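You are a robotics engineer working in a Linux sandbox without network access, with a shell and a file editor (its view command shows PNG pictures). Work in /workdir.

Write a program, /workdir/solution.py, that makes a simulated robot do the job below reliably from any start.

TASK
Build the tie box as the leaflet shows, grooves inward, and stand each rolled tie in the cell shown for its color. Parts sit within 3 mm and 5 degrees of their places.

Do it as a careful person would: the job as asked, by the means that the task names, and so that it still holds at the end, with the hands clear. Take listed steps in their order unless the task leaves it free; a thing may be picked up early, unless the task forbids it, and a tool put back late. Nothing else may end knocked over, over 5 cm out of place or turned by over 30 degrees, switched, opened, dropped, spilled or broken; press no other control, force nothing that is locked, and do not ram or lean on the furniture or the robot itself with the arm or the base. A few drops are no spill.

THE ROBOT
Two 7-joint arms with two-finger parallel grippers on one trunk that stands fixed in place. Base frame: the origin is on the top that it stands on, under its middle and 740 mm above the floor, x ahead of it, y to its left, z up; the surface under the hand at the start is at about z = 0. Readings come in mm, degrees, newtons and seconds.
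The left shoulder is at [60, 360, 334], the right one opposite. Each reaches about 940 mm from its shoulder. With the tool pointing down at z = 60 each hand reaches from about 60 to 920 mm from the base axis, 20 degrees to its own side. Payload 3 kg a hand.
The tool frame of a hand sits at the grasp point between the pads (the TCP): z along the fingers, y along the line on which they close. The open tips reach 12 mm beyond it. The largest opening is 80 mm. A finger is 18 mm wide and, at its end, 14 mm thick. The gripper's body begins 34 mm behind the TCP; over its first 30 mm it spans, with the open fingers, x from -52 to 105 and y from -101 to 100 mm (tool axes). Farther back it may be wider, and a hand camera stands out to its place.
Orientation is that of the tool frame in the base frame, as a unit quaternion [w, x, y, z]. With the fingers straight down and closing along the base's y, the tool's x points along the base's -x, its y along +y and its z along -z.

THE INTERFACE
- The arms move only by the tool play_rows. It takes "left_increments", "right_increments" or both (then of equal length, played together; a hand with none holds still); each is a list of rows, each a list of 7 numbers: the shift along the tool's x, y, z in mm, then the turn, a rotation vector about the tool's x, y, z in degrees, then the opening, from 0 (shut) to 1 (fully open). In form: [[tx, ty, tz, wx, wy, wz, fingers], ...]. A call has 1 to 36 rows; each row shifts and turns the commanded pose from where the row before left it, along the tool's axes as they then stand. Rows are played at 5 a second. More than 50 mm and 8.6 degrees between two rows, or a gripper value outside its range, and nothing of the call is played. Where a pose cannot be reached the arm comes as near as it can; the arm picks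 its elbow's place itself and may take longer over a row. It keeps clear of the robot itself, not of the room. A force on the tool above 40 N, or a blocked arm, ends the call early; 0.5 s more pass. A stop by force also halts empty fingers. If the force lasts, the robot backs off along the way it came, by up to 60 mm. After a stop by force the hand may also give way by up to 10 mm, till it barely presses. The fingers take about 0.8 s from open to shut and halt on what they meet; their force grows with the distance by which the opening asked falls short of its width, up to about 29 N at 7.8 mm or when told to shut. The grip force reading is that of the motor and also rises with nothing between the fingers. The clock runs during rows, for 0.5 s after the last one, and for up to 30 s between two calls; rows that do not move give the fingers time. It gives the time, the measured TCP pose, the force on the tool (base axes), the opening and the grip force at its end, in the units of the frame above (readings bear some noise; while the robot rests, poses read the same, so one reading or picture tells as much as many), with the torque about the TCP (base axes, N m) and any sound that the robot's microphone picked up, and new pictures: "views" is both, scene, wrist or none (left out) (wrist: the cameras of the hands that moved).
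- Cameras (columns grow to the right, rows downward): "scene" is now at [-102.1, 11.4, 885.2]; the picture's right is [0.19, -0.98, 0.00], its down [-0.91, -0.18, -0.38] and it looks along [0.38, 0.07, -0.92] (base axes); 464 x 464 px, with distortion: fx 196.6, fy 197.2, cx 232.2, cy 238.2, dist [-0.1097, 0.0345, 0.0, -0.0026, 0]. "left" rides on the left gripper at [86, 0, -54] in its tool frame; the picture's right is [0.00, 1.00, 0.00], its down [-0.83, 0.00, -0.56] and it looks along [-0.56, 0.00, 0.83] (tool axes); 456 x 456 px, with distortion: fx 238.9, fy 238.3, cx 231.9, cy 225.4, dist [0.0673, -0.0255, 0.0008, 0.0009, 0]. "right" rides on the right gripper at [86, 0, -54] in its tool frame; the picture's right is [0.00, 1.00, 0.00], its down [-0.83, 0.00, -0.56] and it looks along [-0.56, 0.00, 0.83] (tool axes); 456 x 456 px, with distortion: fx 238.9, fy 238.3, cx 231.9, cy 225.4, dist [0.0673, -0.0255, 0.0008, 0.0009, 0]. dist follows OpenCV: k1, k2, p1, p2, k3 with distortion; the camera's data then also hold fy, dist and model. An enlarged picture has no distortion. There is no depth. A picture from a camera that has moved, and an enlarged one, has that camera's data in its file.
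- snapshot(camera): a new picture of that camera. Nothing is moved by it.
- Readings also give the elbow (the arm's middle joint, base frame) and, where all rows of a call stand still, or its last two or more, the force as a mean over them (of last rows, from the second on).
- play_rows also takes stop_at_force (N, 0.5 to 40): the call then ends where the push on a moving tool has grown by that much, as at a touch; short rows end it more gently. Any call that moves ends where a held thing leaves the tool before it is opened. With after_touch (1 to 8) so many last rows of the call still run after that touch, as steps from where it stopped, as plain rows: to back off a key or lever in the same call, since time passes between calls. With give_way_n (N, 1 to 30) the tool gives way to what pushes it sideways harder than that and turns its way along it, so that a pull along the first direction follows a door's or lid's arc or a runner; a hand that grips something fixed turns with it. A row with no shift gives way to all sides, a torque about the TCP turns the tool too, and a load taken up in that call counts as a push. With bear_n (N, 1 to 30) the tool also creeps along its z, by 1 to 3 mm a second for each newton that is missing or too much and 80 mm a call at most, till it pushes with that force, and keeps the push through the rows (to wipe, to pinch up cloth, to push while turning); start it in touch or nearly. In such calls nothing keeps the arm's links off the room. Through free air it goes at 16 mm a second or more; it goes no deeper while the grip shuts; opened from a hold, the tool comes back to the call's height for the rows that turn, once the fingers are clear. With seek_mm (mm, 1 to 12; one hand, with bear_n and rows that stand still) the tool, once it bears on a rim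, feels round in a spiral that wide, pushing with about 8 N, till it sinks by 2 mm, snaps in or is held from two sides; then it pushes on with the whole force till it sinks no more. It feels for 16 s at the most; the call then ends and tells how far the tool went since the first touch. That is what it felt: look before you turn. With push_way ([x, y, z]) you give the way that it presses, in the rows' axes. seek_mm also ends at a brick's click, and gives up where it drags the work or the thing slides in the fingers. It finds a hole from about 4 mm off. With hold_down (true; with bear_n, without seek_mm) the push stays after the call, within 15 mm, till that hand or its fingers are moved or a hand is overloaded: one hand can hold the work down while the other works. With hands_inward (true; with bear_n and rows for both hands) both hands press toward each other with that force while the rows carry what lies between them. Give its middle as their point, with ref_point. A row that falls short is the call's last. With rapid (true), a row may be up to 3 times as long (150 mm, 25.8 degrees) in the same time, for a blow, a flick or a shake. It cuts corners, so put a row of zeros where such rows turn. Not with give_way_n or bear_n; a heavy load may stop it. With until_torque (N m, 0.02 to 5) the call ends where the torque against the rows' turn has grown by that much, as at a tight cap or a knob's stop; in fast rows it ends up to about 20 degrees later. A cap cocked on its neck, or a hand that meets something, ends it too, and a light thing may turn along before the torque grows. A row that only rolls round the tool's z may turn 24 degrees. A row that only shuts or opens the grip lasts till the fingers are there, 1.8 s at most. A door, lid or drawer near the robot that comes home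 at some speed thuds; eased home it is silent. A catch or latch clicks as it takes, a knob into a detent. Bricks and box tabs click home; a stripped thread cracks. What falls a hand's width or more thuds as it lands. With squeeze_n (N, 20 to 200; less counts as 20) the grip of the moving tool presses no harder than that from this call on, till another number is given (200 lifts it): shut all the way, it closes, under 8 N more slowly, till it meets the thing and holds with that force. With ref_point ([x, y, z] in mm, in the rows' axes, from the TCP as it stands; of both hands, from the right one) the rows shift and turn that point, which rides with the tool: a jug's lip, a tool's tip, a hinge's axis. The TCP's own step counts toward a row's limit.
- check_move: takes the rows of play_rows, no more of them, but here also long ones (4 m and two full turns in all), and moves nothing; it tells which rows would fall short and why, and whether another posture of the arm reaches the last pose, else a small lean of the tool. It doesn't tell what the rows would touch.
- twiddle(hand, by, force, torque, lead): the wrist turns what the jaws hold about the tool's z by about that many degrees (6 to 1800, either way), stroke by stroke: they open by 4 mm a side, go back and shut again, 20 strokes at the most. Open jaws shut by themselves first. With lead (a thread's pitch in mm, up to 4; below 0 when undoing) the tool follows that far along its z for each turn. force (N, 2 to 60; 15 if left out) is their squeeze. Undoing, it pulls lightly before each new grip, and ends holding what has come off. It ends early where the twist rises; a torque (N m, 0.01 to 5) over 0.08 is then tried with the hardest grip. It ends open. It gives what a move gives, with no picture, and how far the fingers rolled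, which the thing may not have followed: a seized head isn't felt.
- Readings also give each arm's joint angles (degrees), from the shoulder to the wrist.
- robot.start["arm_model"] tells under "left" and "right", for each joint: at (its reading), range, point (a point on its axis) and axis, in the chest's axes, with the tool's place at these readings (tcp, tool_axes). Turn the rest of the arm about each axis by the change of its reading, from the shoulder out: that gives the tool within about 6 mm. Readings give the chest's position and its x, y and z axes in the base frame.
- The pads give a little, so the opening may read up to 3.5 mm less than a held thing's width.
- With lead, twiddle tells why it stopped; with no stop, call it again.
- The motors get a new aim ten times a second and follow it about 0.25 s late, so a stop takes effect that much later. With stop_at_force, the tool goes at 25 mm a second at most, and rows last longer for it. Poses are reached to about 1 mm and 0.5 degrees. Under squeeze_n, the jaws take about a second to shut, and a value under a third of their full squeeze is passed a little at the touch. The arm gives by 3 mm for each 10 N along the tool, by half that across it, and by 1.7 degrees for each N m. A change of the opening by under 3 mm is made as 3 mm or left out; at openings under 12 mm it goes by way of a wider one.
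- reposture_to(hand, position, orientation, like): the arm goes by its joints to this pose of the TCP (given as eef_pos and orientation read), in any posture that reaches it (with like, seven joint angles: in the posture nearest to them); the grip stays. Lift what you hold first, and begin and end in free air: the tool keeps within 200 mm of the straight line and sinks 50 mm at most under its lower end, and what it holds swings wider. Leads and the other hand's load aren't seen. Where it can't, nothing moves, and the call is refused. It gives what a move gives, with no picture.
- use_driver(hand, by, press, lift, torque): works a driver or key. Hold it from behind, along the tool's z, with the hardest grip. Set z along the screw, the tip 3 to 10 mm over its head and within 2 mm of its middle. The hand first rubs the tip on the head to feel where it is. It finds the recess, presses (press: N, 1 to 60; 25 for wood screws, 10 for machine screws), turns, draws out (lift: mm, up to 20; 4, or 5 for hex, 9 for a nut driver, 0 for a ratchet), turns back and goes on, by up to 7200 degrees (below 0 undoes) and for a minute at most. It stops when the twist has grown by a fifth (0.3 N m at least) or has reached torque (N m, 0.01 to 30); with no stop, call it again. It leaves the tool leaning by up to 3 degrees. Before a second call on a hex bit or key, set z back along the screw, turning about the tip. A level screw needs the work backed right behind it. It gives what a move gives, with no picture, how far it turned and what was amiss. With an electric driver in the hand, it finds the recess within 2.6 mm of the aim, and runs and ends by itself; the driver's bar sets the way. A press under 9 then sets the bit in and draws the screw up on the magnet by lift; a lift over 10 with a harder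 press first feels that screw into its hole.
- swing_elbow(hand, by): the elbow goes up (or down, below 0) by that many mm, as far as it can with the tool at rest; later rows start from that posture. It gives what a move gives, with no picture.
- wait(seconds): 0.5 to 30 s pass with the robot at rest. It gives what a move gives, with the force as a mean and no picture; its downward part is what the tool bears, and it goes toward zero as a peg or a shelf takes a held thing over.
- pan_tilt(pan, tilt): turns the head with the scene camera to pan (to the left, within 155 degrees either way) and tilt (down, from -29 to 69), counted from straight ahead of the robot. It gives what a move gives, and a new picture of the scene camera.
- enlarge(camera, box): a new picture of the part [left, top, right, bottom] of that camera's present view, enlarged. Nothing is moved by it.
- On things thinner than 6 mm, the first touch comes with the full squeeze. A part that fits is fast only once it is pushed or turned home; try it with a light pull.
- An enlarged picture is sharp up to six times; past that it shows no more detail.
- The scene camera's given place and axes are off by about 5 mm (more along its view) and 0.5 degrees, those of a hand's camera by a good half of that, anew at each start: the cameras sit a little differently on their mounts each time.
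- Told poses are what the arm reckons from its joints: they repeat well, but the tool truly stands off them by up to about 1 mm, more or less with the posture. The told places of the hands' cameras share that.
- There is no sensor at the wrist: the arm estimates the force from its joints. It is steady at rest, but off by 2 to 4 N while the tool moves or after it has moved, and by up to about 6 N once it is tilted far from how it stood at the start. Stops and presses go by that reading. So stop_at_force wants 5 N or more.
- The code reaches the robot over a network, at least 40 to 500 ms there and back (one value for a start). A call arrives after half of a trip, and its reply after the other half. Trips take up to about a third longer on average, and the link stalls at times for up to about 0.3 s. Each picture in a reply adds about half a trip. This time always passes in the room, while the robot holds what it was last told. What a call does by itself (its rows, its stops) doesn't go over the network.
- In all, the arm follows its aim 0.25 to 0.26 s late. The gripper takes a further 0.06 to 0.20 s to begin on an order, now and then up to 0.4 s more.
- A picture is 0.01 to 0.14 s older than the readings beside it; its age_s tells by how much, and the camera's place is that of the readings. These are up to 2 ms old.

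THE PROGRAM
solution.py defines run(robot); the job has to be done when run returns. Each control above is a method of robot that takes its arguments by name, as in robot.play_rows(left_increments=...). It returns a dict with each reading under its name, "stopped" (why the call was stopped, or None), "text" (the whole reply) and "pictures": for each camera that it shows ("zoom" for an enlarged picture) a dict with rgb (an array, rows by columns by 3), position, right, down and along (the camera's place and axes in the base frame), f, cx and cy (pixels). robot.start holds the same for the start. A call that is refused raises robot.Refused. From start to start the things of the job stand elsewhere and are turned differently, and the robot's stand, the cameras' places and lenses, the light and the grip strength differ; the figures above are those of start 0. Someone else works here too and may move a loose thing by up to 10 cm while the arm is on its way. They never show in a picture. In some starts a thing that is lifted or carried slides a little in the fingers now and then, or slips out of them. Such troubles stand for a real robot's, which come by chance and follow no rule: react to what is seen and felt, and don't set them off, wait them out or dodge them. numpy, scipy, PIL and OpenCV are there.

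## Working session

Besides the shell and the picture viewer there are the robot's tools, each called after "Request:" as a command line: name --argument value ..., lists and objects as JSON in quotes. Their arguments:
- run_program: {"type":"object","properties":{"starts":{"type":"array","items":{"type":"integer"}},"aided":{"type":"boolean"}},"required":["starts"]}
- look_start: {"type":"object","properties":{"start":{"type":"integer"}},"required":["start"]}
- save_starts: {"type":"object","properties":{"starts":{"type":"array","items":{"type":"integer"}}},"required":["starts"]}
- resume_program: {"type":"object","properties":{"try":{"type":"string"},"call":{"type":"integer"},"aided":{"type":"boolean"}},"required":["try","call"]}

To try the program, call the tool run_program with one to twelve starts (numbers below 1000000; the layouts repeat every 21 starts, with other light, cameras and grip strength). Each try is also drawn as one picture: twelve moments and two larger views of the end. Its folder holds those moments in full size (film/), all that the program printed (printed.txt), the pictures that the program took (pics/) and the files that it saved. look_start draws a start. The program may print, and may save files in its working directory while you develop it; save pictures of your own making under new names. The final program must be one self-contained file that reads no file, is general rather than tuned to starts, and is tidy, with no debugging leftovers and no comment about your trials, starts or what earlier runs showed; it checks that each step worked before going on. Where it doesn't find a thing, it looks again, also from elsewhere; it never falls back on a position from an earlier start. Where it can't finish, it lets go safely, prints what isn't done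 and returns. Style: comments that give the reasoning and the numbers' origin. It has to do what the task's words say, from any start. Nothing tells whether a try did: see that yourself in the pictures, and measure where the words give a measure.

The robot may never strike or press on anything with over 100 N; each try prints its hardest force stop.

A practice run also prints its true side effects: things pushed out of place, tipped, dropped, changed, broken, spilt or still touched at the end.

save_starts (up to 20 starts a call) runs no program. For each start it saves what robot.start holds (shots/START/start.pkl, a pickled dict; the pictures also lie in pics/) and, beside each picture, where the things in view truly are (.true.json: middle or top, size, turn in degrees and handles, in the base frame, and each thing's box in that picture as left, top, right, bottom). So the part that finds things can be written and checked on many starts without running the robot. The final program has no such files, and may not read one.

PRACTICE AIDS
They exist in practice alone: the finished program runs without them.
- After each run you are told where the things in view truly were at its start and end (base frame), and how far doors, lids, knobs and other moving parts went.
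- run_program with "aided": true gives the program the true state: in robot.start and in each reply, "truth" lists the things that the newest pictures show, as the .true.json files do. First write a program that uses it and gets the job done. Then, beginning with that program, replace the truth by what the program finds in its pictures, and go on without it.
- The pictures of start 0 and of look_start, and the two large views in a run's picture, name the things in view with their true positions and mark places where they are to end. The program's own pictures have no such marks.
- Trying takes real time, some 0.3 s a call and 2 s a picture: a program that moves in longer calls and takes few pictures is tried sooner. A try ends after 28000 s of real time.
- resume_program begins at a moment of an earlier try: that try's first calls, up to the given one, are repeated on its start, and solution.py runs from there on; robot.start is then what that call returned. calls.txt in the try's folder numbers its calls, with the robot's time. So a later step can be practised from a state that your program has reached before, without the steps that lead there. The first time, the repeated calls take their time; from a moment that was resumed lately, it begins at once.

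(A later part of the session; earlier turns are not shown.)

```bash
cd /workdir && wc -l src/*.py && cat src/a_head.py src/b_arm.py
```

```text
   119 src/a_head.py
   330 src/b_arm.py
   173 src/c_hand.py
   168 src/d_things.py
   368 src/e_vision.py
   170 src/f_plan.py
   289 src/g_look.py
   497 src/h_build.py
  2114 total
"""Builds the tie box of the leaflet and stands the six ties in their cells.

All lengths are in mm and all angles in degrees.  Poses are 4 x 4 matrices in the robot's base frame.
"""
import copy
import itertools
import re

import cv2
import numpy as np
from scipy.optimize import least_squares, linear_sum_assignment
from scipy.signal import fftconvolve
from scipy.spatial.transform import Rotation


class Trouble(Exception):
    """A step did not work; the caller looks again and retries, or gives up."""


# ---------------------------------------------------------------------------------------------- poses

def rot(axis, angle):
    """Rotation matrices about axis 0, 1 or 2, for one angle or an array of them."""
    a = np.radians(angle)
    i, j = (axis + 1) % 3, (axis + 2) % 3
    R = np.zeros(np.shape(a) + (3, 3))
    R[..., axis, axis] = 1
    R[..., i, i] = R[..., j, j] = np.cos(a)
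    R[..., j, i] = np.sin(a)
    R[..., i, j] = -np.sin(a)
    return R


def frame(position=(0, 0, 0), R=np.eye(3)):
    T = np.eye(4)
    T[:3, :3], T[:3, 3] = R, position
    return T


def upright(x, y, z=0, yaw=0):
    return frame((x, y, z), rot(2, yaw))


def raised(T, dz):
    return frame((0, 0, dz)) @ T


def inv(T):
    return frame(-T[:3, :3].T @ T[:3, 3], T[:3, :3].T)


def apply(T, points):
    return np.asarray(points, float) @ T[:3, :3].T + T[:3, 3]


def motion(v):
    """The pose of a shift v[:3] and a rotation vector v[3:]."""
    return frame(v[:3], Rotation.from_rotvec(v[3:], degrees=True).as_matrix())


def difference(A, B):
    """Shift and rotation vector that lead from pose A to pose B, in A's axes."""
    D = inv(A) @ B
    return np.r_[D[:3, 3], Rotation.from_matrix(D[:3, :3]).as_rotvec(degrees=True)]


def yaw_of(T):
    return np.degrees(np.arctan2(T[1, 0], T[0, 0]))


def level(T, z=0):
    return upright(T[0, 3], T[1, 3], z, yaw_of(T))


def tilt_of(T):
    return np.degrees(np.arccos(np.clip(T[2, 2], -1, 1)))


def norm(v):
    return np.linalg.norm(v, axis=-1)


class Solid:
    """A box of half sizes `half` round `pose`, its upright edges rounded by `radius` (so also a cylinder)."""

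    def __init__(self, pose, half, radius=0):
        self.pose, self.half, self.radius = pose, np.array(half, float), radius

    def moved(self, T):
        return Solid(T @ self.pose, self.half, self.radius)

    def distance(self, points):
        d = np.abs((points - self.pose[:3, 3]) @ self.pose[:3, :3]) - self.half
        a, b = d[..., 0] + self.radius, d[..., 1] + self.radius
        side = np.hypot(np.maximum(a, 0), np.maximum(b, 0)) + np.minimum(np.maximum(a, b), 0) - self.radius
        return np.hypot(np.maximum(side, 0), np.maximum(d[..., 2], 0)) + np.minimum(np.maximum(side, d[..., 2]), 0)

    def entry(self, eye, points, grow):
        """At what share of the way from the eye to each point the solid, grown by `grow`, is met; infinite if never.

        Round solids count as octagons.
        """
        axes, half = self.pose[:3, :3], self.half + grow
        if self.radius:
            axes = np.c_[axes, axes[:, :2] @ [[1, 1], [1, -1]] / 2 ** .5]
            half = np.r_[half, [(self.half[:2].sum() - 2 * self.radius) / 2 ** .5 + self.radius + grow] * 2]
        start, way = ((eye - self.pose[:3, 3]) @ axes)[:, None], axes.T @ (points - eye).T + 1e-9
        t0, t1 = (-half[:, None] - start) / way, (half[:, None] - start) / way
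        enter, leave = np.minimum(t0, t1).max(0), np.maximum(t0, t1).min(0)
        return np.where((enter < leave) & (leave > 0), enter, np.inf)

    def hides(self, eye, points, grow):
        return self.entry(eye, points, grow) < 1


def block(xs, ys, zs, radius=0):
    """The solid between the given bounds."""
    bounds = np.array([xs, ys, zs], float)
    return Solid(frame(bounds.mean(1)), np.abs(bounds[:, 1] - bounds[:, 0]) / 2, radius)


# ---------------------------------------------------------------------------------------------- the arms

# Link lengths as robot.start["arm_model"] gives them; the left arm is the mirror image of the right one.
UPPER_ARM = np.array([82.5, 0, 316])
FOREARM = np.array([-82.5, 0, 384])
WRIST_TO_TCP = np.array([-88., 0, 207])
FINGERS_DOWN = np.diag([-1., 1, -1])

# The links as spheres (x, y, z, radius), sized from side views of one arm taken by the other hand's camera.
# Each entry: the joint whose axes they turn with, the point they hang from, the spheres.
LINKS = [
    (0, 'shoulder', [(0, y, 0, 60) for y in (-65, 0, 65)] + [(0, y, -70, 56) for y in (-30, 30)]),
    (2, 'shoulder', [(0, 0, 75, 66), (0, 0, 140, 58), (0, 0, 200, 58), (35, 0, 260, 70)]),
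    (3, 'elbow', [(0, -55, 0, 58), (0, 55, 0, 58), (-45, 0, 45, 68), (-82, 0, 105, 58), (-82, 0, 165, 56)]),
    (4, 'wrist', [(0, 45, -165, 44), (0, 72, -110, 40), (0, 78, -55, 42), (0, 68, 0, 50)]),
    (5, 'wrist', [(0, -5, 0, 52), (-45, 0, 15, 48), (-88, 0, -48, 44), (-88, 0, 0, 46), (-88, 0, 45, 46)]),
]
LINK_RADII = np.array([sphere[3] for _, _, spheres in LINKS for sphere in spheres], float)
# The robot stops its arms short of each other; by these spheres it keeps 27 mm, and 48 mm beside the forearm.
BERTHS = np.array([15] * 15 + [36] * 3 + [15] * 5)
SHOULDER_SPHERES = slice(0, 5)
INNER_SPHERES = slice(0, 9)        # shoulder and upper arm, which the folded wrist and the hand can meet
OUTER_SPHERES = slice(14, None)    # from the middle of the forearm to the wrist
GRIPPER = np.array(
    [(0, 0, -135, 46), (0, -70, -125, 26), (0, 70, -125, 26)]                                   # flange, knob, cable
    + [(0, y, z, 22) for y in np.linspace(-80, 80, 7) for z in (-56, -88)]                      # body
    + [(-43, -9, -52, 10), (-43, 9, -52, 10), (-40, 0, -68, 17)]                                # box on its back
    + [(93, 0, -63, 18), (65, 0, -77, 9), (42, 0, -86, 9)], float)                              # camera and stalk


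def hand_spheres(width):
    """The gripper with its fingers at that opening, in the tool frame."""
    finger = [(3, 7, 5, 7), (-3, 7, 5, 7), (0, 8, -3, 8), (0, 14, -14, 9), (0, 17, -26, 10)]
    return np.vstack([GRIPPER, [(x, side * (width / 2 + y), z, r) for x, y, z, r in finger for side in (-1, 1)]])


def hand_blocks(width):
    """What of the gripper can hide things from its own camera, in the tool frame."""
    blocks = [block((-23, 23), (-103, 103), (-110, -33))]
    for side in (-1, 1):
        for half, y0, y1, z0, z1 in (9.5, 0, 15, -6, 12), (10.5, 4, 20, -14, -5), (11.5, 9, 26, -34, -14):
            blocks.append(block((-half, half), (side * (width / 2 + y0), side * (width / 2 + y1)), (z0, z1)))
    return blocks


class Arm:
    """Kinematics of one arm.  Postures are arrays of seven joint angles, or stacks of them."""

    def __init__(self, name, start):
        model = start['arm_model'][name]
        self.side = 1 if name == 'left' else -1
        self.mirror = np.array([1, -self.side, 1])
        self.shoulder = np.array(start['chest position']) + model['point'][0]
        self.limits = np.array(model['range'])
        self.refused = np.zeros((0, 7))    # postures that the robot would not take

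    def chain(self, q):
        R, axes = np.eye(3), []
        for joint in range(7):
            R = R @ rot(1 if joint % 2 else 2, q[..., joint])
            axes.append(R)
        elbow = axes[2] @ UPPER_ARM
        return axes, {'shoulder': 0 * elbow, 'elbow': elbow, 'wrist': elbow + axes[3] @ FOREARM}

    def tool(self, q):
        axes, points = self.chain(q)
        T = np.zeros(q.shape[:-1] + (4, 4))
        T[..., :3, :3] = axes[6] * self.mirror * self.mirror[:, None]
        T[..., :3, 3] = self.shoulder + (points['wrist'] + axes[5] @ WRIST_TO_TCP) * self.mirror
        T[..., 3, 3] = 1
        return T

    def link_centres(self, q):
        axes, points = self.chain(q)
        centres = [points[origin][..., None, :] + np.array(spheres, float)[:, :3] @ np.swapaxes(axes[joint], -1, -2)
                   for joint, origin, spheres in LINKS]
        return self.shoulder + np.concatenate(centres, -2) * self.mirror

    def slack(self, q):
        """How far each joint is from the nearer end of its range."""
        return np.minimum(q - self.limits[:, 0], self.limits[:, 1] - q)

    def postures(self, T, step=3):
        """All postures that put the tool at T, one set for every `step` degrees of the last joint.

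        That joint fixes the wrist's place; the distance from the shoulder then gives the elbow's bend,
        and the direction of the shoulder as the wrist sees it gives the two other wrist joints.
        """
        q7 = np.arange(*self.limits[6], step)
        R6 = T[:3, :3] * self.mirror * self.mirror[:, None] @ rot(2, -q7)
        wrist = (T[:3, 3] - self.shoulder) * self.mirror - R6 @ WRIST_TO_TCP
        a, b = norm(UPPER_ARM), norm(FOREARM)
        bent = np.arctan2(UPPER_ARM[0], UPPER_ARM[2]) - np.arctan2(FOREARM[0], FOREARM[2])
        found = []
        with np.errstate(invalid='ignore'):
            q4 = np.degrees(np.arccos((norm(wrist) ** 2 - a * a - b * b) / (2 * a * b)) + bent)
            v = UPPER_ARM @ rot(1, q4) + FOREARM
            u = np.einsum('nji,nj->ni', R6, wrist)
            sine = -u[:, 1] / v[:, 0]
            for cosine in np.sqrt(1 - sine ** 2), -np.sqrt(1 - sine ** 2):
                q5 = np.degrees(np.arctan2(sine, cosine))
                q6 = (np.degrees(np.arctan2(v[:, 0] * cosine, v[:, 2]) - np.arctan2(u[:, 0], u[:, 2])) + 90) % 360 - 90
                R3 = R6 @ rot(1, -q6) @ rot(2, -q5) @ rot(1, -q4)
                for s in (1, -1):
                    q1 = np.degrees(np.arctan2(s * R3[:, 1, 2], s * R3[:, 0, 2]))
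                    q2 = s * np.degrees(np.arccos(R3[:, 2, 2]))
                    q3 = np.degrees(np.arctan2(s * R3[:, 2, 1], -s * R3[:, 2, 0]))
                    found.append(np.c_[q1, q2, q3, q4, q5, q6, q7])
            found = np.vstack(found)
            return found[self.slack(found).min(1) > 3]

    def follow(self, q, poses):
        """The postures that least joint motion gives along a line of tool poses, much as the robot picks them."""
        path = []
        for T in poses:
            for _ in range(3):
                here = self.tool(q + np.vstack([np.zeros(7), 0.01 * np.eye(7)]))
                moves = inv(here[0]) @ np.concatenate([T[None], here[1:]])
                # 3 mm of shift count as much as one degree of turn.
                v = np.c_[moves[:, :3, 3] / 3, Rotation.from_matrix(moves[:, :3, :3]).as_rotvec(degrees=True)]
                J = v[1:].T / 0.01
                q = q + J.T @ np.linalg.solve(J @ J.T + 1e-4 * np.eye(6), v[0])
            path.append(q if norm(v[0]) < 1 else q * np.nan)

    def strain(self, q):
        """A cost that prefers the elbow up over the line from shoulder to wrist and all joints off their ends."""
        axes, points = self.chain(q)
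        swing = np.degrees(np.abs(np.arcsin(axes[3][..., 2, 1])))
        flipped = np.maximum(np.abs(q[..., 2]) - 70, 0) + np.maximum(np.abs(q[..., 4]) - 70, 0)
        low = np.maximum(150 - points['elbow'][..., 2], 0)
        return 0.5 * swing + 0.5 * flipped + 0.2 * low + 3 * np.maximum(14 - self.slack(q), 0).sum(-1)

    def foot(self):
        """The arm's fixed column and its mounting plate."""
        return [solid.moved(frame((*self.shoulder[:2], 0))) for solid in (
            block((-58, 58), (-58, 58), (0, 230), 58), block((-150, 68), (-70, 70), (0, 100), 66),
            block((-160, 76), (-92, 92), (0, 20), 70))]

    def preserve(self):
        """The room round the foot that the robot keeps the other arm out of: mainly a box, with 10 mm to spare."""
        return [solid.moved(frame((*self.shoulder[:2], 0))) for solid in (
            block((-68, 68), (-68, 68), (0, 230), 68), block((-165, 79), (-87, 87), (0, 149)),
            block((-100, 100), (-75, 75), (0, 149), 75))]

    def unlike_refused(self, q):
        """Under 1 if the posture, or the tool pose that it gives, is much like one that the robot refused."""
        if not len(self.refused):
            return np.full(q.shape[:-1], 1e3)
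        joints = np.abs(q[..., None, :6] - self.refused[:, :6]).max(-1) / 8
        D = self.tool(q)[..., None, :3, :] - self.tool(self.refused)[:, :3]
        tool = np.maximum(norm(D[..., 3]) / 20, np.abs(D[..., :3]).max((-1, -2)) / np.radians(25))
        return np.minimum(joints, tool).min(-1)


# The scene camera's mast: a drum, a platform on it, and a pole that leans back by 11 degrees.
MAST = [block((-48, 48), (-48, 48), (0, 60), 48), block((-36, 36), (-36, 36), (0, 88), 20),
        block((-110, 74), (-23, 23), (86, 106)),
        block((-17, 17), (-17, 17), (0, 800), 12).moved(frame((-2, 0, 104), rot(1, -11)))]

ARM_GAP = 12     # least distance of the arm from anything; its spheres are good to about half of that
HAND_GAP = 1.5   # least distance of the fingers from what stands beside the thing that they take


class Space:
    """Tells how freely one arm can stand and move among the things, with what its hand holds."""

    def __init__(self, arm, things, body, other_arm, width, load=None):
        self.arm, self.things, self.body, self.other_arm = arm, things, body, other_arm
        self.hand = hand_spheres(width)
        self.load = np.zeros((0, 4)) if load is None else load

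    @staticmethod
    def gap(centres, radii, solids):
        gaps = np.full(centres.shape[:-2], 1e3)
        if centres.shape[-2]:
            low, high = centres.reshape(-1, 3).min(0), centres.reshape(-1, 3).max(0)
            for solid in solids:
                at = solid.pose[:3, 3]
                if norm(at - np.clip(at, low, high)) < norm(solid.half) + radii.max() + 60:
                    gaps = np.minimum(gaps, (solid.distance(centres) - radii).min(-1))
        return gaps

    @staticmethod
    def sphere_gap(centres, radii, others, other_radii):
        squares = ((centres ** 2).sum(-1)[..., None] + (others ** 2).sum(-1)[..., None, :]
                   - 2 * centres @ np.swapaxes(others, -1, -2))
        return (np.sqrt(np.abs(squares)) - radii[:, None] - other_radii).min((-1, -2))

    def tool_spheres(self, T, with_load):
        spheres = np.vstack([self.hand, self.load]) if with_load else self.hand
        return spheres[:, :3] @ np.swapaxes(T[..., :3, :3], -1, -2) + T[..., None, :3, 3], spheres[:, 3]

    def hand_gap(self, T, with_load=True):
        """Distance of the hand at the pose or poses T from the things on the table."""
        return self.gap(*self.tool_spheres(T, with_load), self.things)

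    def arm_gap(self, q):
        """Distance of the links from everything, and of the hand from the robot itself."""
        links = self.arm.link_centres(q)
        hand, hand_radii = self.tool_spheres(self.arm.tool(q), True)
        moving = slice(SHOULDER_SPHERES.stop, None)
        outer = np.concatenate([links[..., OUTER_SPHERES, :], hand], -2)
        outer_radii = np.r_[LINK_RADII[OUTER_SPHERES], hand_radii]
        whole, whole_radii = np.concatenate([links, hand], -2), np.r_[LINK_RADII + BERTHS, hand_radii + 10]
        return np.min([
            self.gap(links[..., moving, :], LINK_RADII[moving], self.things + self.body),
            self.gap(hand, hand_radii, self.body) + 6,    # the hand's shape is known better
            self.gap(outer, outer_radii, self.arm.foot()),
            self.sphere_gap(outer, outer_radii, links[..., INNER_SPHERES, :], LINK_RADII[INNER_SPHERES]),
            self.sphere_gap(hand, hand_radii, links[..., 12:17, :], LINK_RADII[12:17]) + 10,
            self.sphere_gap(whole, whole_radii, self.other_arm[:, :3], self.other_arm[:, 3]),
            ARM_GAP + 100 * (self.arm.unlike_refused(q) - 1)], axis=0)

    def best_postures(self, T, count, near=None):
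        """Up to `count` clearly different, clear postures for the tool pose T, with their costs, best first."""
        q = self.arm.postures(T)
        cost = self.arm.strain(q)
        if near is not None and len(q):
            cost = cost + 0.1 * np.abs(q - near).max(1)
        order = np.argsort(cost)[:60]
        q, cost = q[order], cost[order]
        if len(q):
            gap = self.arm_gap(q)
            cost = np.where(gap > ARM_GAP, cost + 1.5 * np.maximum(35 - gap, 0), np.inf)
        chosen = []
        for i in np.argsort(cost):
            if np.isfinite(cost[i]) and len(chosen) < count and all(np.abs(q[i] - c).max() > 15 for _, c in chosen):
                chosen.append((cost[i], q[i]))
        return chosen

    def way_down(self, T, lift):
        """How to come to the tool pose T along a line from `lift` higher up: (cost, posture there, pose there).

        The line is as steep as the pads' plane allows, or else it runs along the fingers.
        The cost is infinite if neither is possible.
        """
        steepest = (0, 0, 1) - T[2, 1] * T[:3, 1]
        for penalty, way in (0, steepest / max(steepest[2], .7)), (20, -T[:3, 2] / max(-T[2, 2], .7)):
            line = np.array([frame(way * lift * share) @ T for share in (1, .66, .33, 0)])
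            gap = self.hand_gap(line, with_load=False).min()
            if gap < HAND_GAP or self.gap(*self.tool_spheres(line, False), self.body).min() + 6 < ARM_GAP:
                continue
            options = []
            for _, q in self.best_postures(line[0], 3):
                path = np.vstack([q, self.arm.follow(q, line[1:])])
                if np.isfinite(path).all() and self.arm.slack(path).min() > 3:
                    arm_gap = self.arm_gap(path).min()
                    if arm_gap > ARM_GAP:
                        cost = self.arm.strain(path).max() + 1.5 * max(35 - arm_gap, 0) + 3 * max(10 - gap, 0)
                        options.append((cost + penalty + 60 * abs(T[2, 1]), q, line[0]))
            if options:
                return min(options, key=lambda option: option[0])
        return np.inf, None, None

    def free_line(self, a, b, arm_gap, hand_gap):
        q = np.linspace(a, b, int(np.abs(b - a).max() / 1.5) + 2)
        return all(self.hand_gap(self.arm.tool(part)).min() > hand_gap and self.arm_gap(part).min() > arm_gap
                   for part in (q[::6], q))

    def arc(self, start, goal, height, inward):
        """Postures that lead the tool round the shoulder, with its lowest point at `height` or more.

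        The arc is drawn in by the share `inward` at its middle.  Points of it that the arm cannot reach are left out.
        """
        tools = self.arm.tool(np.array([start, goal]))
        centres, radii = self.tool_spheres(tools, True)
        lows = (centres[..., 2] - radii).min(1)
        a, b = (tools[:, :2, 3] - self.arm.shoulder[:2]) @ (1, 1j)
        path = [start]
        for share in np.linspace(0, 1, int(max(np.abs(goal - start).max() / 35, abs(b - a) / 140)) + 2):
            even = start + share * (goal - start)
            T = self.arm.tool(even)
            centres, radii = self.tool_spheres(T, True)
            at = a * (b / a) ** share * (1 - inward * np.sin(np.pi * share))
            T[:2, 3] = self.arm.shoulder[:2] + (at.real, at.imag)
            T[2, 3] += max(height, np.interp(share, (0, 1), lows)) - (centres[:, 2] - radii).min()
            q = self.arm.postures(T, 1.5)
            q = q[np.argsort(norm(q - even) + norm(q - path[-1]))[:30]]
            if len(q) and norm(q[0] - even) < 90 and (0 < share < 1 or norm(T[:3, 3] - tools[:, :3, 3]).min() > 10):
                path.append(q[np.argmin(np.arange(len(q)) + 3 * np.maximum(30 - self.arm_gap(q), 0))])
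        return path[1:] + [goal]

    def route(self, start, goal):
        """Postures from start to goal between which all joints can turn evenly without touching anything.

        A part is carried just high enough to clear the ties, so that it does not fall far if it slips.
        """
        ends = np.array([start, goal])
        room = np.array([self.arm_gap(ends).min(), self.hand_gap(self.arm.tool(ends)).min()]) - 4
        for margins in (25, 25), (ARM_GAP, 10):
            def free(a, b):
                return self.free_line(a, b, *np.minimum(room, margins))

            if not len(self.load) and free(start, goal):
                return [goal]
            for height, inward in itertools.product((85, 115, 160, 230, 320), (0, .15, -.15, .3, -.4)):
                path = self.arc(start, goal, height, inward)
                if all(map(free, [start] + path, path)):
                    return path
            path = self.detour(start, goal, free)
            if path:
                return path
        raise Trouble('no free way for the arm')

    def detour(self, start, goal, free):
        """Grows a tree of postures from either end till they meet; stepping aside means mostly going up and over."""
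        random = np.random.default_rng(0)
        trees = [[[start]], [[goal]]]
        for attempt in range(1500):
            tree, other = trees[attempt % 2], trees[1 - attempt % 2]
            spread = 10 + attempt / 15
            aim = start + random.random() * (goal - start) + spread * random.normal((0, -.5, 0, -1, 0, 1.2, 0), 1)
            aim = np.clip(aim, self.arm.limits[:, 0] + 8, self.arm.limits[:, 1] - 8)
            branch = min(tree, key=lambda path: norm(path[-1] - aim))
            aim = branch[-1] + (aim - branch[-1]) * min(1, random.choice((8, 20, 45)) / np.abs(aim - branch[-1]).max())
            if not free(branch[-1], aim):
                continue
            tree.append(branch + [aim])
            meeting = min(other, key=lambda path: norm(path[-1] - aim))
            if free(aim, meeting[-1]):
                path = (tree[-1] + meeting[::-1])[::-1 if attempt % 2 else 1]
                short = [0]
                while short[-1] < len(path) - 1:
                    short.append(next(j for j in range(len(path) - 1, short[-1], -1)
                                      if j == short[-1] + 1 or free(path[short[-1]], path[j])))
                return [path[j] for j in short[1:]]
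        return None
```

```bash
cd /workdir && cat src/c_hand.py src/d_things.py
```

```text
# ---------------------------------------------------------------------------------------------- cameras and hands

class Picture:
    """An undistorted picture with the pose of the camera that took it."""

    def __init__(self, data, correction=np.eye(4)):
        self.rgb = np.asarray(data['rgb'], np.float32)
        self.f, self.centre = data['f'], np.array([data['cx'], data['cy']])
        self.told = frame(data['position'], Rotation.from_matrix(np.c_[data['right'], data['down'], data['along']]).as_matrix())
        self.pose = self.told @ correction
        self.gradients = None
        self.spheres, self.screens = np.zeros((0, 4)), []    # what of the robot was in view

    @property
    def eye(self):
        return self.pose[:3, 3]

    def pixels(self, points):
        p = (points - self.eye) @ self.pose[:3, :3]
        return self.centre + self.f * p[..., :2] / np.maximum(p[..., 2:], 1)

    def on_level(self, pixels, z):
        """The points at height z that the pixels show."""
        xy = (np.asarray(pixels, float) - self.centre) / self.f
        rays = xy @ self.pose[:3, :2].T + self.pose[:3, 2]
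        return self.eye + rays * (z - self.eye[2]) / np.minimum(rays[..., 2:], -1e-3)

    def inside(self, pixels, border=2):
        return ((pixels > border) & (pixels < np.array(self.rgb.shape[1::-1]) - 1 - border)).all(-1)

    @staticmethod
    def sample(image, pixels):
        """The image's values at an array of pixels of any shape."""
        count = pixels.size // 2
        rows = np.resize(pixels.astype(np.float32), (count // 1024 + 1, 1024, 2))    # remap takes no longer rows
        values = cv2.remap(image, rows, None, cv2.INTER_LINEAR, borderMode=cv2.BORDER_REPLICATE)
        return values.reshape(-1, *image.shape[2:])[:count].reshape(pixels.shape[:-1] + image.shape[2:])


class Camera:
    """Takes enlarged pictures, which are sharper than the whole view and free of distortion."""

    def __init__(self, robot, name):
        self.robot, self.name = robot, name
        self.view = Picture(robot.start['pictures'][name])
        self.lens = robot.start['pictures'][name].get('dist', np.zeros(5))
        self.correction = np.eye(4)    # from the told pose of the camera to its true one

    def shoot(self, points=None, told=None):
        """A picture of the smallest square that holds the points; `told` is the camera's pose if it has moved."""
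        size = len(self.view.rgb)
        low, side = np.zeros(2), size
        if told is not None:
            self.view.told = told
        if points is not None:
            self.view.pose = self.view.told @ self.correction
            xy = np.clip((self.view.pixels(np.asarray(points, float)) - self.view.centre) / self.view.f, -1.3, 1.3)
            r2 = (xy ** 2).sum(-1, keepdims=True)
            uv = np.clip(self.view.centre + self.view.f * xy * (1 + self.lens[0] * r2 + self.lens[1] * r2 ** 2), 0, size)
            side = np.clip(np.ptp(uv, axis=0).max() + 6, size / 6, size)    # nothing is gained beyond six times
            low = np.clip((uv.min(0) + uv.max(0) - side) / 2, 0, size - side)
        box = [int(v) for v in (*low, *(np.floor(low) + int(side)))]
        return Picture(self.robot.enlarge(camera=self.name, box=box)['pictures']['zoom'], self.correction)


CAMERA = np.array([86., 0, -54])    # where a hand's camera sits in the tool frame


class Hand:
    """One arm with its gripper and camera.  Keeps track of the commanded pose, from which all rows count."""

    def __init__(self, robot, name):
        self.robot, self.name = robot, name
        self.arm = Arm(name, robot.start)
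        self.camera = Camera(robot, name)
        self.read(robot.start)
        self.aim, self.opening, self.posture = self.pose, 80, None
        self.mount, self.shots = frame(CAMERA, self.pose[:3, :3].T @ self.camera.view.told[:3, :3]), 1
        self.held, self.span = None, 0      # the thing in the jaws, and its width between the pads
        self.in_hand = self.gripped = None  # its pose in the tool frame: now, and before it turned between the pads
        # At rest the arm stands folded and high.  The left one turns well aside; a wall keeps the right one from that.
        self.rest = np.array([-110, -20, 0, 125, 0, 80, 0.] if name == 'left' else [-5, -36, 0, 135, 0, 80, 0.])

    def read(self, reply):
        w, *xyz = reply[self.name + '_orientation']
        self.pose = frame(reply[self.name + '_eef_pos'], Rotation.from_quat([*xyz, w]).as_matrix())
        self.q = np.array(reply[self.name + '_joint angles'])
        self.width = reply[self.name + '_width']
        self.force = np.array(reply[self.name + '_wrist_force'])
        self.stopped, self.text = reply['stopped'], reply['text']

    def spheres(self, q):
        hand = hand_spheres(self.width)
        return np.vstack([np.c_[self.arm.link_centres(q), LINK_RADII], np.c_[apply(self.arm.tool(q), hand[:, :3]), hand[:, 3]]])

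    def shoot(self, points=None):
        """A picture.  The readings tell the tool's place better than it does, but it tells the axes more finely."""
        picture = self.camera.shoot(points, self.pose @ self.mount)
        picture.told[:3, 3] = apply(self.pose, CAMERA)
        picture.pose = picture.told @ self.camera.correction
        self.shots += 1
        self.mount = self.mount @ motion(difference(self.pose @ self.mount, picture.told) / self.shots)
        self.pose = picture.told @ inv(self.mount)
        return picture

    def rows(self, poses, step):
        """Rows that lead in straight lines through the poses, at most `step` mm each."""
        rows, at = [], self.aim
        for goal in poses:
            v, start = difference(at, goal), at
            count = int(max(norm(v[:3]) / step, norm(v[3:]) / min(8, step / 3))) + 1
            for i in range(1, count + 1):
                to = start @ motion(v * i / count)
                rows.append([*map(float, difference(at, to)), self.opening / 80])
                at = to
        return rows

    def move(self, *poses, step=20, **options):
        """Goes through the poses; False if it ended at a touch that `stop_at_force` asked for."""
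        rows = self.rows(poses, step)
        self.aim, self.posture = poses[-1], None
        for first in range(0, len(rows), 36):
            self.read(self.robot.play_rows(**{self.name + '_increments': rows[first:first + 36]}, **options))
            short = re.findall(r'short by ([\d.]+) mm and ([\d.]+) degrees', self.text)
            if self.stopped or short:
                self.aim = self.pose
            if self.stopped and options and re.search('as was asked|passed its limit', self.stopped):
                return False
            if self.stopped and 'left the tool' in self.stopped and not self.held:    # no news, or none for this hand
                return self.move(*poses, step=step, **options)
            if self.stopped:
                raise Trouble(f'the {self.name} arm was stopped: {self.stopped}')
            if short and norm(difference(self.pose, poses[-1])) > 3:
                self.arm.refused = np.vstack([self.arm.refused, self.q])
                raise Trouble(f'the {self.name} arm cannot go there')
        return True

    def trim(self, share):
        """Lets later moves make up for a share of the distance by which the hand has missed its aim."""
        self.aim = self.aim @ motion(share * difference(self.aim, self.pose))

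    def grip(self, opening):
        self.opening = float(np.clip(opening, 13, 80)) if opening else 0    # narrower ones go by way of a wide one
        self.move(self.aim, self.aim)

    def reposture(self, q, depth=0):
        """Turns the joints evenly to q, in parts short enough for the robot to take the direct way."""
        self.posture = None
        for part in np.linspace(self.q, q, int(np.abs(q - self.q).max() / (70, 22)[depth]) + 2)[1:]:
            T = self.arm.tool(part)
            x, y, z, w = Rotation.from_matrix(T[:3, :3]).as_quat()
            try:
                self.read(self.robot.reposture_to(hand=self.name, position=T[:3, 3].tolist(),
                                                  orientation=[float(v) for v in (w, x, y, z)], like=part.tolist()))
            except self.robot.Refused as refusal:
                if depth == 1:
                    self.arm.refused = np.vstack([self.arm.refused, part])
                    raise Trouble(f'the {self.name} arm cannot go there: {refusal}') from None
                self.reposture(part, depth + 1)
            self.aim = self.pose if self.stopped else T
            if self.stopped and 'left the tool' in self.stopped and not self.held:
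                self.reposture(part, depth)
            if self.stopped:
                raise Trouble(f'the {self.name} arm was stopped: {self.stopped}')

    def has_lost_its_part(self):
        return self.held and self.width < self.span - 4    # the pads give by up to 3.5 mm

    def settle(self):
        """Lets the arm come to rest, since a picture is older than the pose that is told with it."""
        self.read(self.robot.wait(seconds=.7))


# ---------------------------------------------------------------------------------------------- the things

def loop(points):
    """The edges of a closed polygon."""
    points = np.asarray(points, float)
    return np.stack([points, np.roll(points, -1, 0)], 1)


def prism(outline, axis, low, high):
    """The edges of an outline that is drawn out along an axis."""
    ends = [np.insert(np.array(outline, float), axis, at, 1) for at in (low, high)]
    return np.vstack([loop(ends[0]), loop(ends[1]), np.stack(ends, 1)])


def rectangle(half_x, half_y, notches=(), depth=0):
    """A rectangle round the origin, with notches 6 mm wide in its +y side."""
    cuts = [(x + dx, half_y - dy) for x in sorted(notches, reverse=True) for dx, dy in ((3, 0), (3, depth), (-3, depth), (-3, 0))]
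    return np.array([(-half_x, -half_y), (half_x, -half_y), (half_x, half_y), *cuts, (-half_x, half_y)], float)


def flat(outline, z):
    return loop(np.insert(np.array(outline, float), 2, z, 1))


def circle(radius, count=24):
    return radius * rot(2, np.arange(count) * 360 / count)[:, :2, 0]


def lattice(xs, ys, zs):
    return np.array(list(itertools.product(xs, ys, zs)), float)


class Shape:
    """What a kind of thing looks like, in its own frame: z up from the middle of its foot.

    hull: the solids that a hand must avoid.  blocks: finer ones that tell which of its own edges are hidden.
    marks: (colour, weight, points); points in it should show its colour, those round it (weight < 0) should not.
    """

    def __init__(self, hull, edges, marks=(), blocks=None, turns=(0,)):
        self.hull, self.edges, self.marks, self.blocks, self.turns = hull, edges, marks, blocks or hull, turns
        self.half = hull[0].half
        self.height = 2 * self.half[2]
        self.size = norm(edges[..., :2]).max()
        self.thickness, self.round, self.long = 2 * self.half[1], bool(hull[0].radius), self.half[0] > 30
        self.middle = frame((0, 0, self.half[2]))

    def resting(self, R):
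        """The pose on the table, with the middle over the origin, after quarter turns R."""
        return frame((0, 0, np.abs(R[2]) @ self.half), R) @ inv(self.middle)

    def turned_over(self, pose, R):
        """The pose after a turn R about the middle."""
        return pose @ self.middle @ frame(R=R) @ inv(self.middle)


def board(length, thickness, height, colour, edges):
    along = np.linspace(-length / 2 + 5, length / 2 - 5, 12)
    marks = [(colour, 1, lattice(along, [0], [height - 4])), (colour, -.3, lattice([-length / 2 - 12, length / 2 + 12], [0], [height - 4]))]
    return Shape([block((-length / 2, length / 2), (-thickness / 2, thickness / 2), (0, height))], edges, marks)


def wall(length, grooves):
    return board(length, 9, 50, 'red wood', prism(rectangle(length / 2, 4.5, grooves, 3), 2, 0, 50))


def divider(length, slots, way):
    """Its slots reach half way through, from the top (way 1) or from below (way -1)."""
    return board(length, 5, 46, 'pale wood', prism(rectangle(length / 2, 23, slots, 23) * (1, way) + (0, 23), 1, -2.5, 2.5))


def cylinder(radius, height, marks):
    return Shape([block((-radius, radius), (-radius, radius), (0, height), radius)],
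                 np.vstack([flat(circle(radius), 0), flat(circle(radius), height)]), marks)


def core(radius, zs):
    return np.array([(x, y, z) for x, y in [(0, 0), *circle(radius, 8)] for z in zs])


def ring(outline, zs):
    return np.array([(x, y, z) for x, y in outline for z in zs])


# The kit's sizes, measured in close pictures.  Every groove, slot and socket is 1 mm wider than what goes into it.
FLOOR = 18                   # top of the base
PEG = np.array([108.5, 73])  # the pegs stand at the four mirror images of this point; the walls run between them
PITCH = 71                   # from one cell to the next
PEGS = lattice((-1, 1), (-1, 1), [0])[:, :2] * PEG
PLATE = lattice(range(-28, 29, 4), [-87], [FLOOR + 1])    # the brass plate marks the front

POST = Shape(
    [block((-12, 12), (-12, 12), (0, 60))],
    prism([(-12, -12), (12, -12), (12, -5), (6, -5), (6, 5), (12, 5), (12, 12), (5, 12), (5, 6), (-5, 6), (-5, 12), (-12, 12)], 2, 0, 60),
    [('post', 1, core(7, (6, 30, 54))), ('post', -.7, ring(circle(28, 12), (6, 54)))],
    [block(xs, ys, (0, 60)) for xs, ys in (((-12, 6), (-12, 6)), ((-12, 12), (-12, -5)), ((-12, -5), (-12, 12)), ((5, 12), (5, 12)))])
POST_END_FOR_END = rot(2, 90) @ rot(0, 180)    # leaves its grooves where they were
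BOARDS = {'long wall': wall(204, (-PITCH / 2, PITCH / 2)), 'short wall': wall(133, (0,)),
          'long divider': divider(213, (-PITCH / 2, PITCH / 2), 1), 'cross divider': divider(142, (0,), -1)}
TIES = {colour: cylinder(26, 75, [(colour, 1, core(18, (10, 40, 70))), (colour, -.7, ring(circle(40, 12), (10, 70)))])
        for colour in ('red', 'blue', 'yellow', 'green', 'purple', 'white')}
BASE = Shape(
    [block((-126.5, 126.5), (-91, 91), (0, FLOOR))] + [block((x - 4, x + 4), (y - 4, y + 4), (0, 32)) for x, y in PEGS],
    np.vstack([flat(rectangle(126.4, 90.8), FLOOR - .4), flat(rectangle(103, 67.5), FLOOR + 1)]),
    [('dark wood', .5, np.vstack([lattice(range(-90, 91, 12), (-76, 76), [FLOOR]), lattice((-119, -112, 112, 119), range(-56, 57, 12), [FLOOR])])),
     ('felt', .5, lattice(range(-96, 97, 16), range(-60, 61, 15), [FLOOR])),
     ('dark wood', -.5, np.vstack([lattice(range(-120, 121, 12), (-104, -58, 58, 104), [FLOOR]), lattice((-140, -94, 94, 140), range(-56, 57, 12), [FLOOR])]))],
    turns=range(-180, 0, 4))

# The rack holds the boards side by side, 36 mm apart and 8 mm over the table.
RACKED = [(name, upright(0, 36 * (i - 3), 8)) for i, name in enumerate(
    ['cross divider'] * 2 + ['short wall'] * 2 + ['long divider'] + ['long wall'] * 2)]
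RACK = Shape([block((-42, 42), (-131, 131), (0, 22))], np.vstack([apply(T, BOARDS[name].edges) for name, T in RACKED]),
             [(colour, weight / 7, apply(T, points)) for name, T in RACKED for colour, weight, points in BOARDS[name].marks],
             [BOARDS[name].hull[0].moved(T) for name, T in RACKED] + [block((-42, 42), (-131, 131), (0, 22))], range(-180, 180, 4))

# The leaflet is an A3 sheet that leans back by 30 degrees; SHEET leads from its frame to that of its face.
SHEET = frame((0, 0, 1), rot(0, 60))
LEAFLET = Shape(
    [block((-220, 220), (0, 305), (-6, 6)).moved(T @ SHEET) for T in (np.eye(4), upright(0, 300, 0, 180))],
    apply(SHEET, np.vstack([flat(rectangle(212, 149) + (0, 149), 0), flat(rectangle(48, 34.5) + (102, 45), 0)])),
    [('white', 1, apply(SHEET, lattice((-200, -170, -30, 0, 30, 170, 200), (10, 40, 70), [0]))),
     ('white', -.6, lattice(range(-200, 201, 25), [-14], [0])), ('white', -.4, apply(SHEET, lattice((-228, 228), (10, 40, 70), [0])))],
    [block((-213, 213), (0, 300), (-6, 0)).moved(SHEET)], range(-130, -49, 4))
PLAN = SHEET @ frame((102, 45, 0))    # the view from above, drawn at a scale of 0.38
PLAN_SCALE = 0.38

# The spray can is no part of the job, but it is tall and as yellow as one of the ties.
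CAN = cylinder(28, 210, [('yellow', .7, core(14, (15, 55, 95, 135))), ('teal', .6, core(14, (185,))),
                         ('yellow', -.3, ring(circle(48, 12), (15, 95)))])

LOOSE = {**{colour + ' tie': (shape, 1) for colour, shape in TIES.items()}, 'corner post': (POST, 4)}    # shape and number
KIT = {**LOOSE, **{name: (shape, [other for other, _ in RACKED].count(name)) for name, shape in BOARDS.items()}}


class Thing:
    def __init__(self, name, shape, pose):
        self.name, self.shape, self.pose = name, shape, pose
        self.place = None     # once it is in the box: where it should be, in the base's frame
        self.seat = None      # and where it was seen to be

    @property
    def solids(self):
        return [solid.moved(self.pose) for solid in self.shape.hull]

    @property
    def fallen(self):
        return tilt_of(self.pose) > 6

    @property
    def spot(self):
        return (self.pose @ self.shape.middle)[:2, 3]

    def corners(self, margin=0):
        """The corners of a box round it, with a margin at the sides."""
        points, grow = self.shape.edges.reshape(-1, 3), margin * (1 - np.abs(self.pose[2, :3]))
        return apply(self.pose, lattice(*np.c_[points.min(0) - grow, points.max(0) + grow]))


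def together(things, origin):
    """One shape for things that stand together, in the frame `origin`."""
    parts = [(thing.shape, inv(origin) @ thing.pose) for thing in things]
    return Shape([solid.moved(T) for shape, T in parts for solid in shape.hull],
                 np.vstack([apply(T, shape.edges) for shape, T in parts]),
                 [(colour, weight / len(parts), apply(T, points)) for shape, T in parts for colour, weight, points in shape.marks],
                 [solid.moved(T) for shape, T in parts for solid in shape.blocks], range(-180, 180, 4))
```

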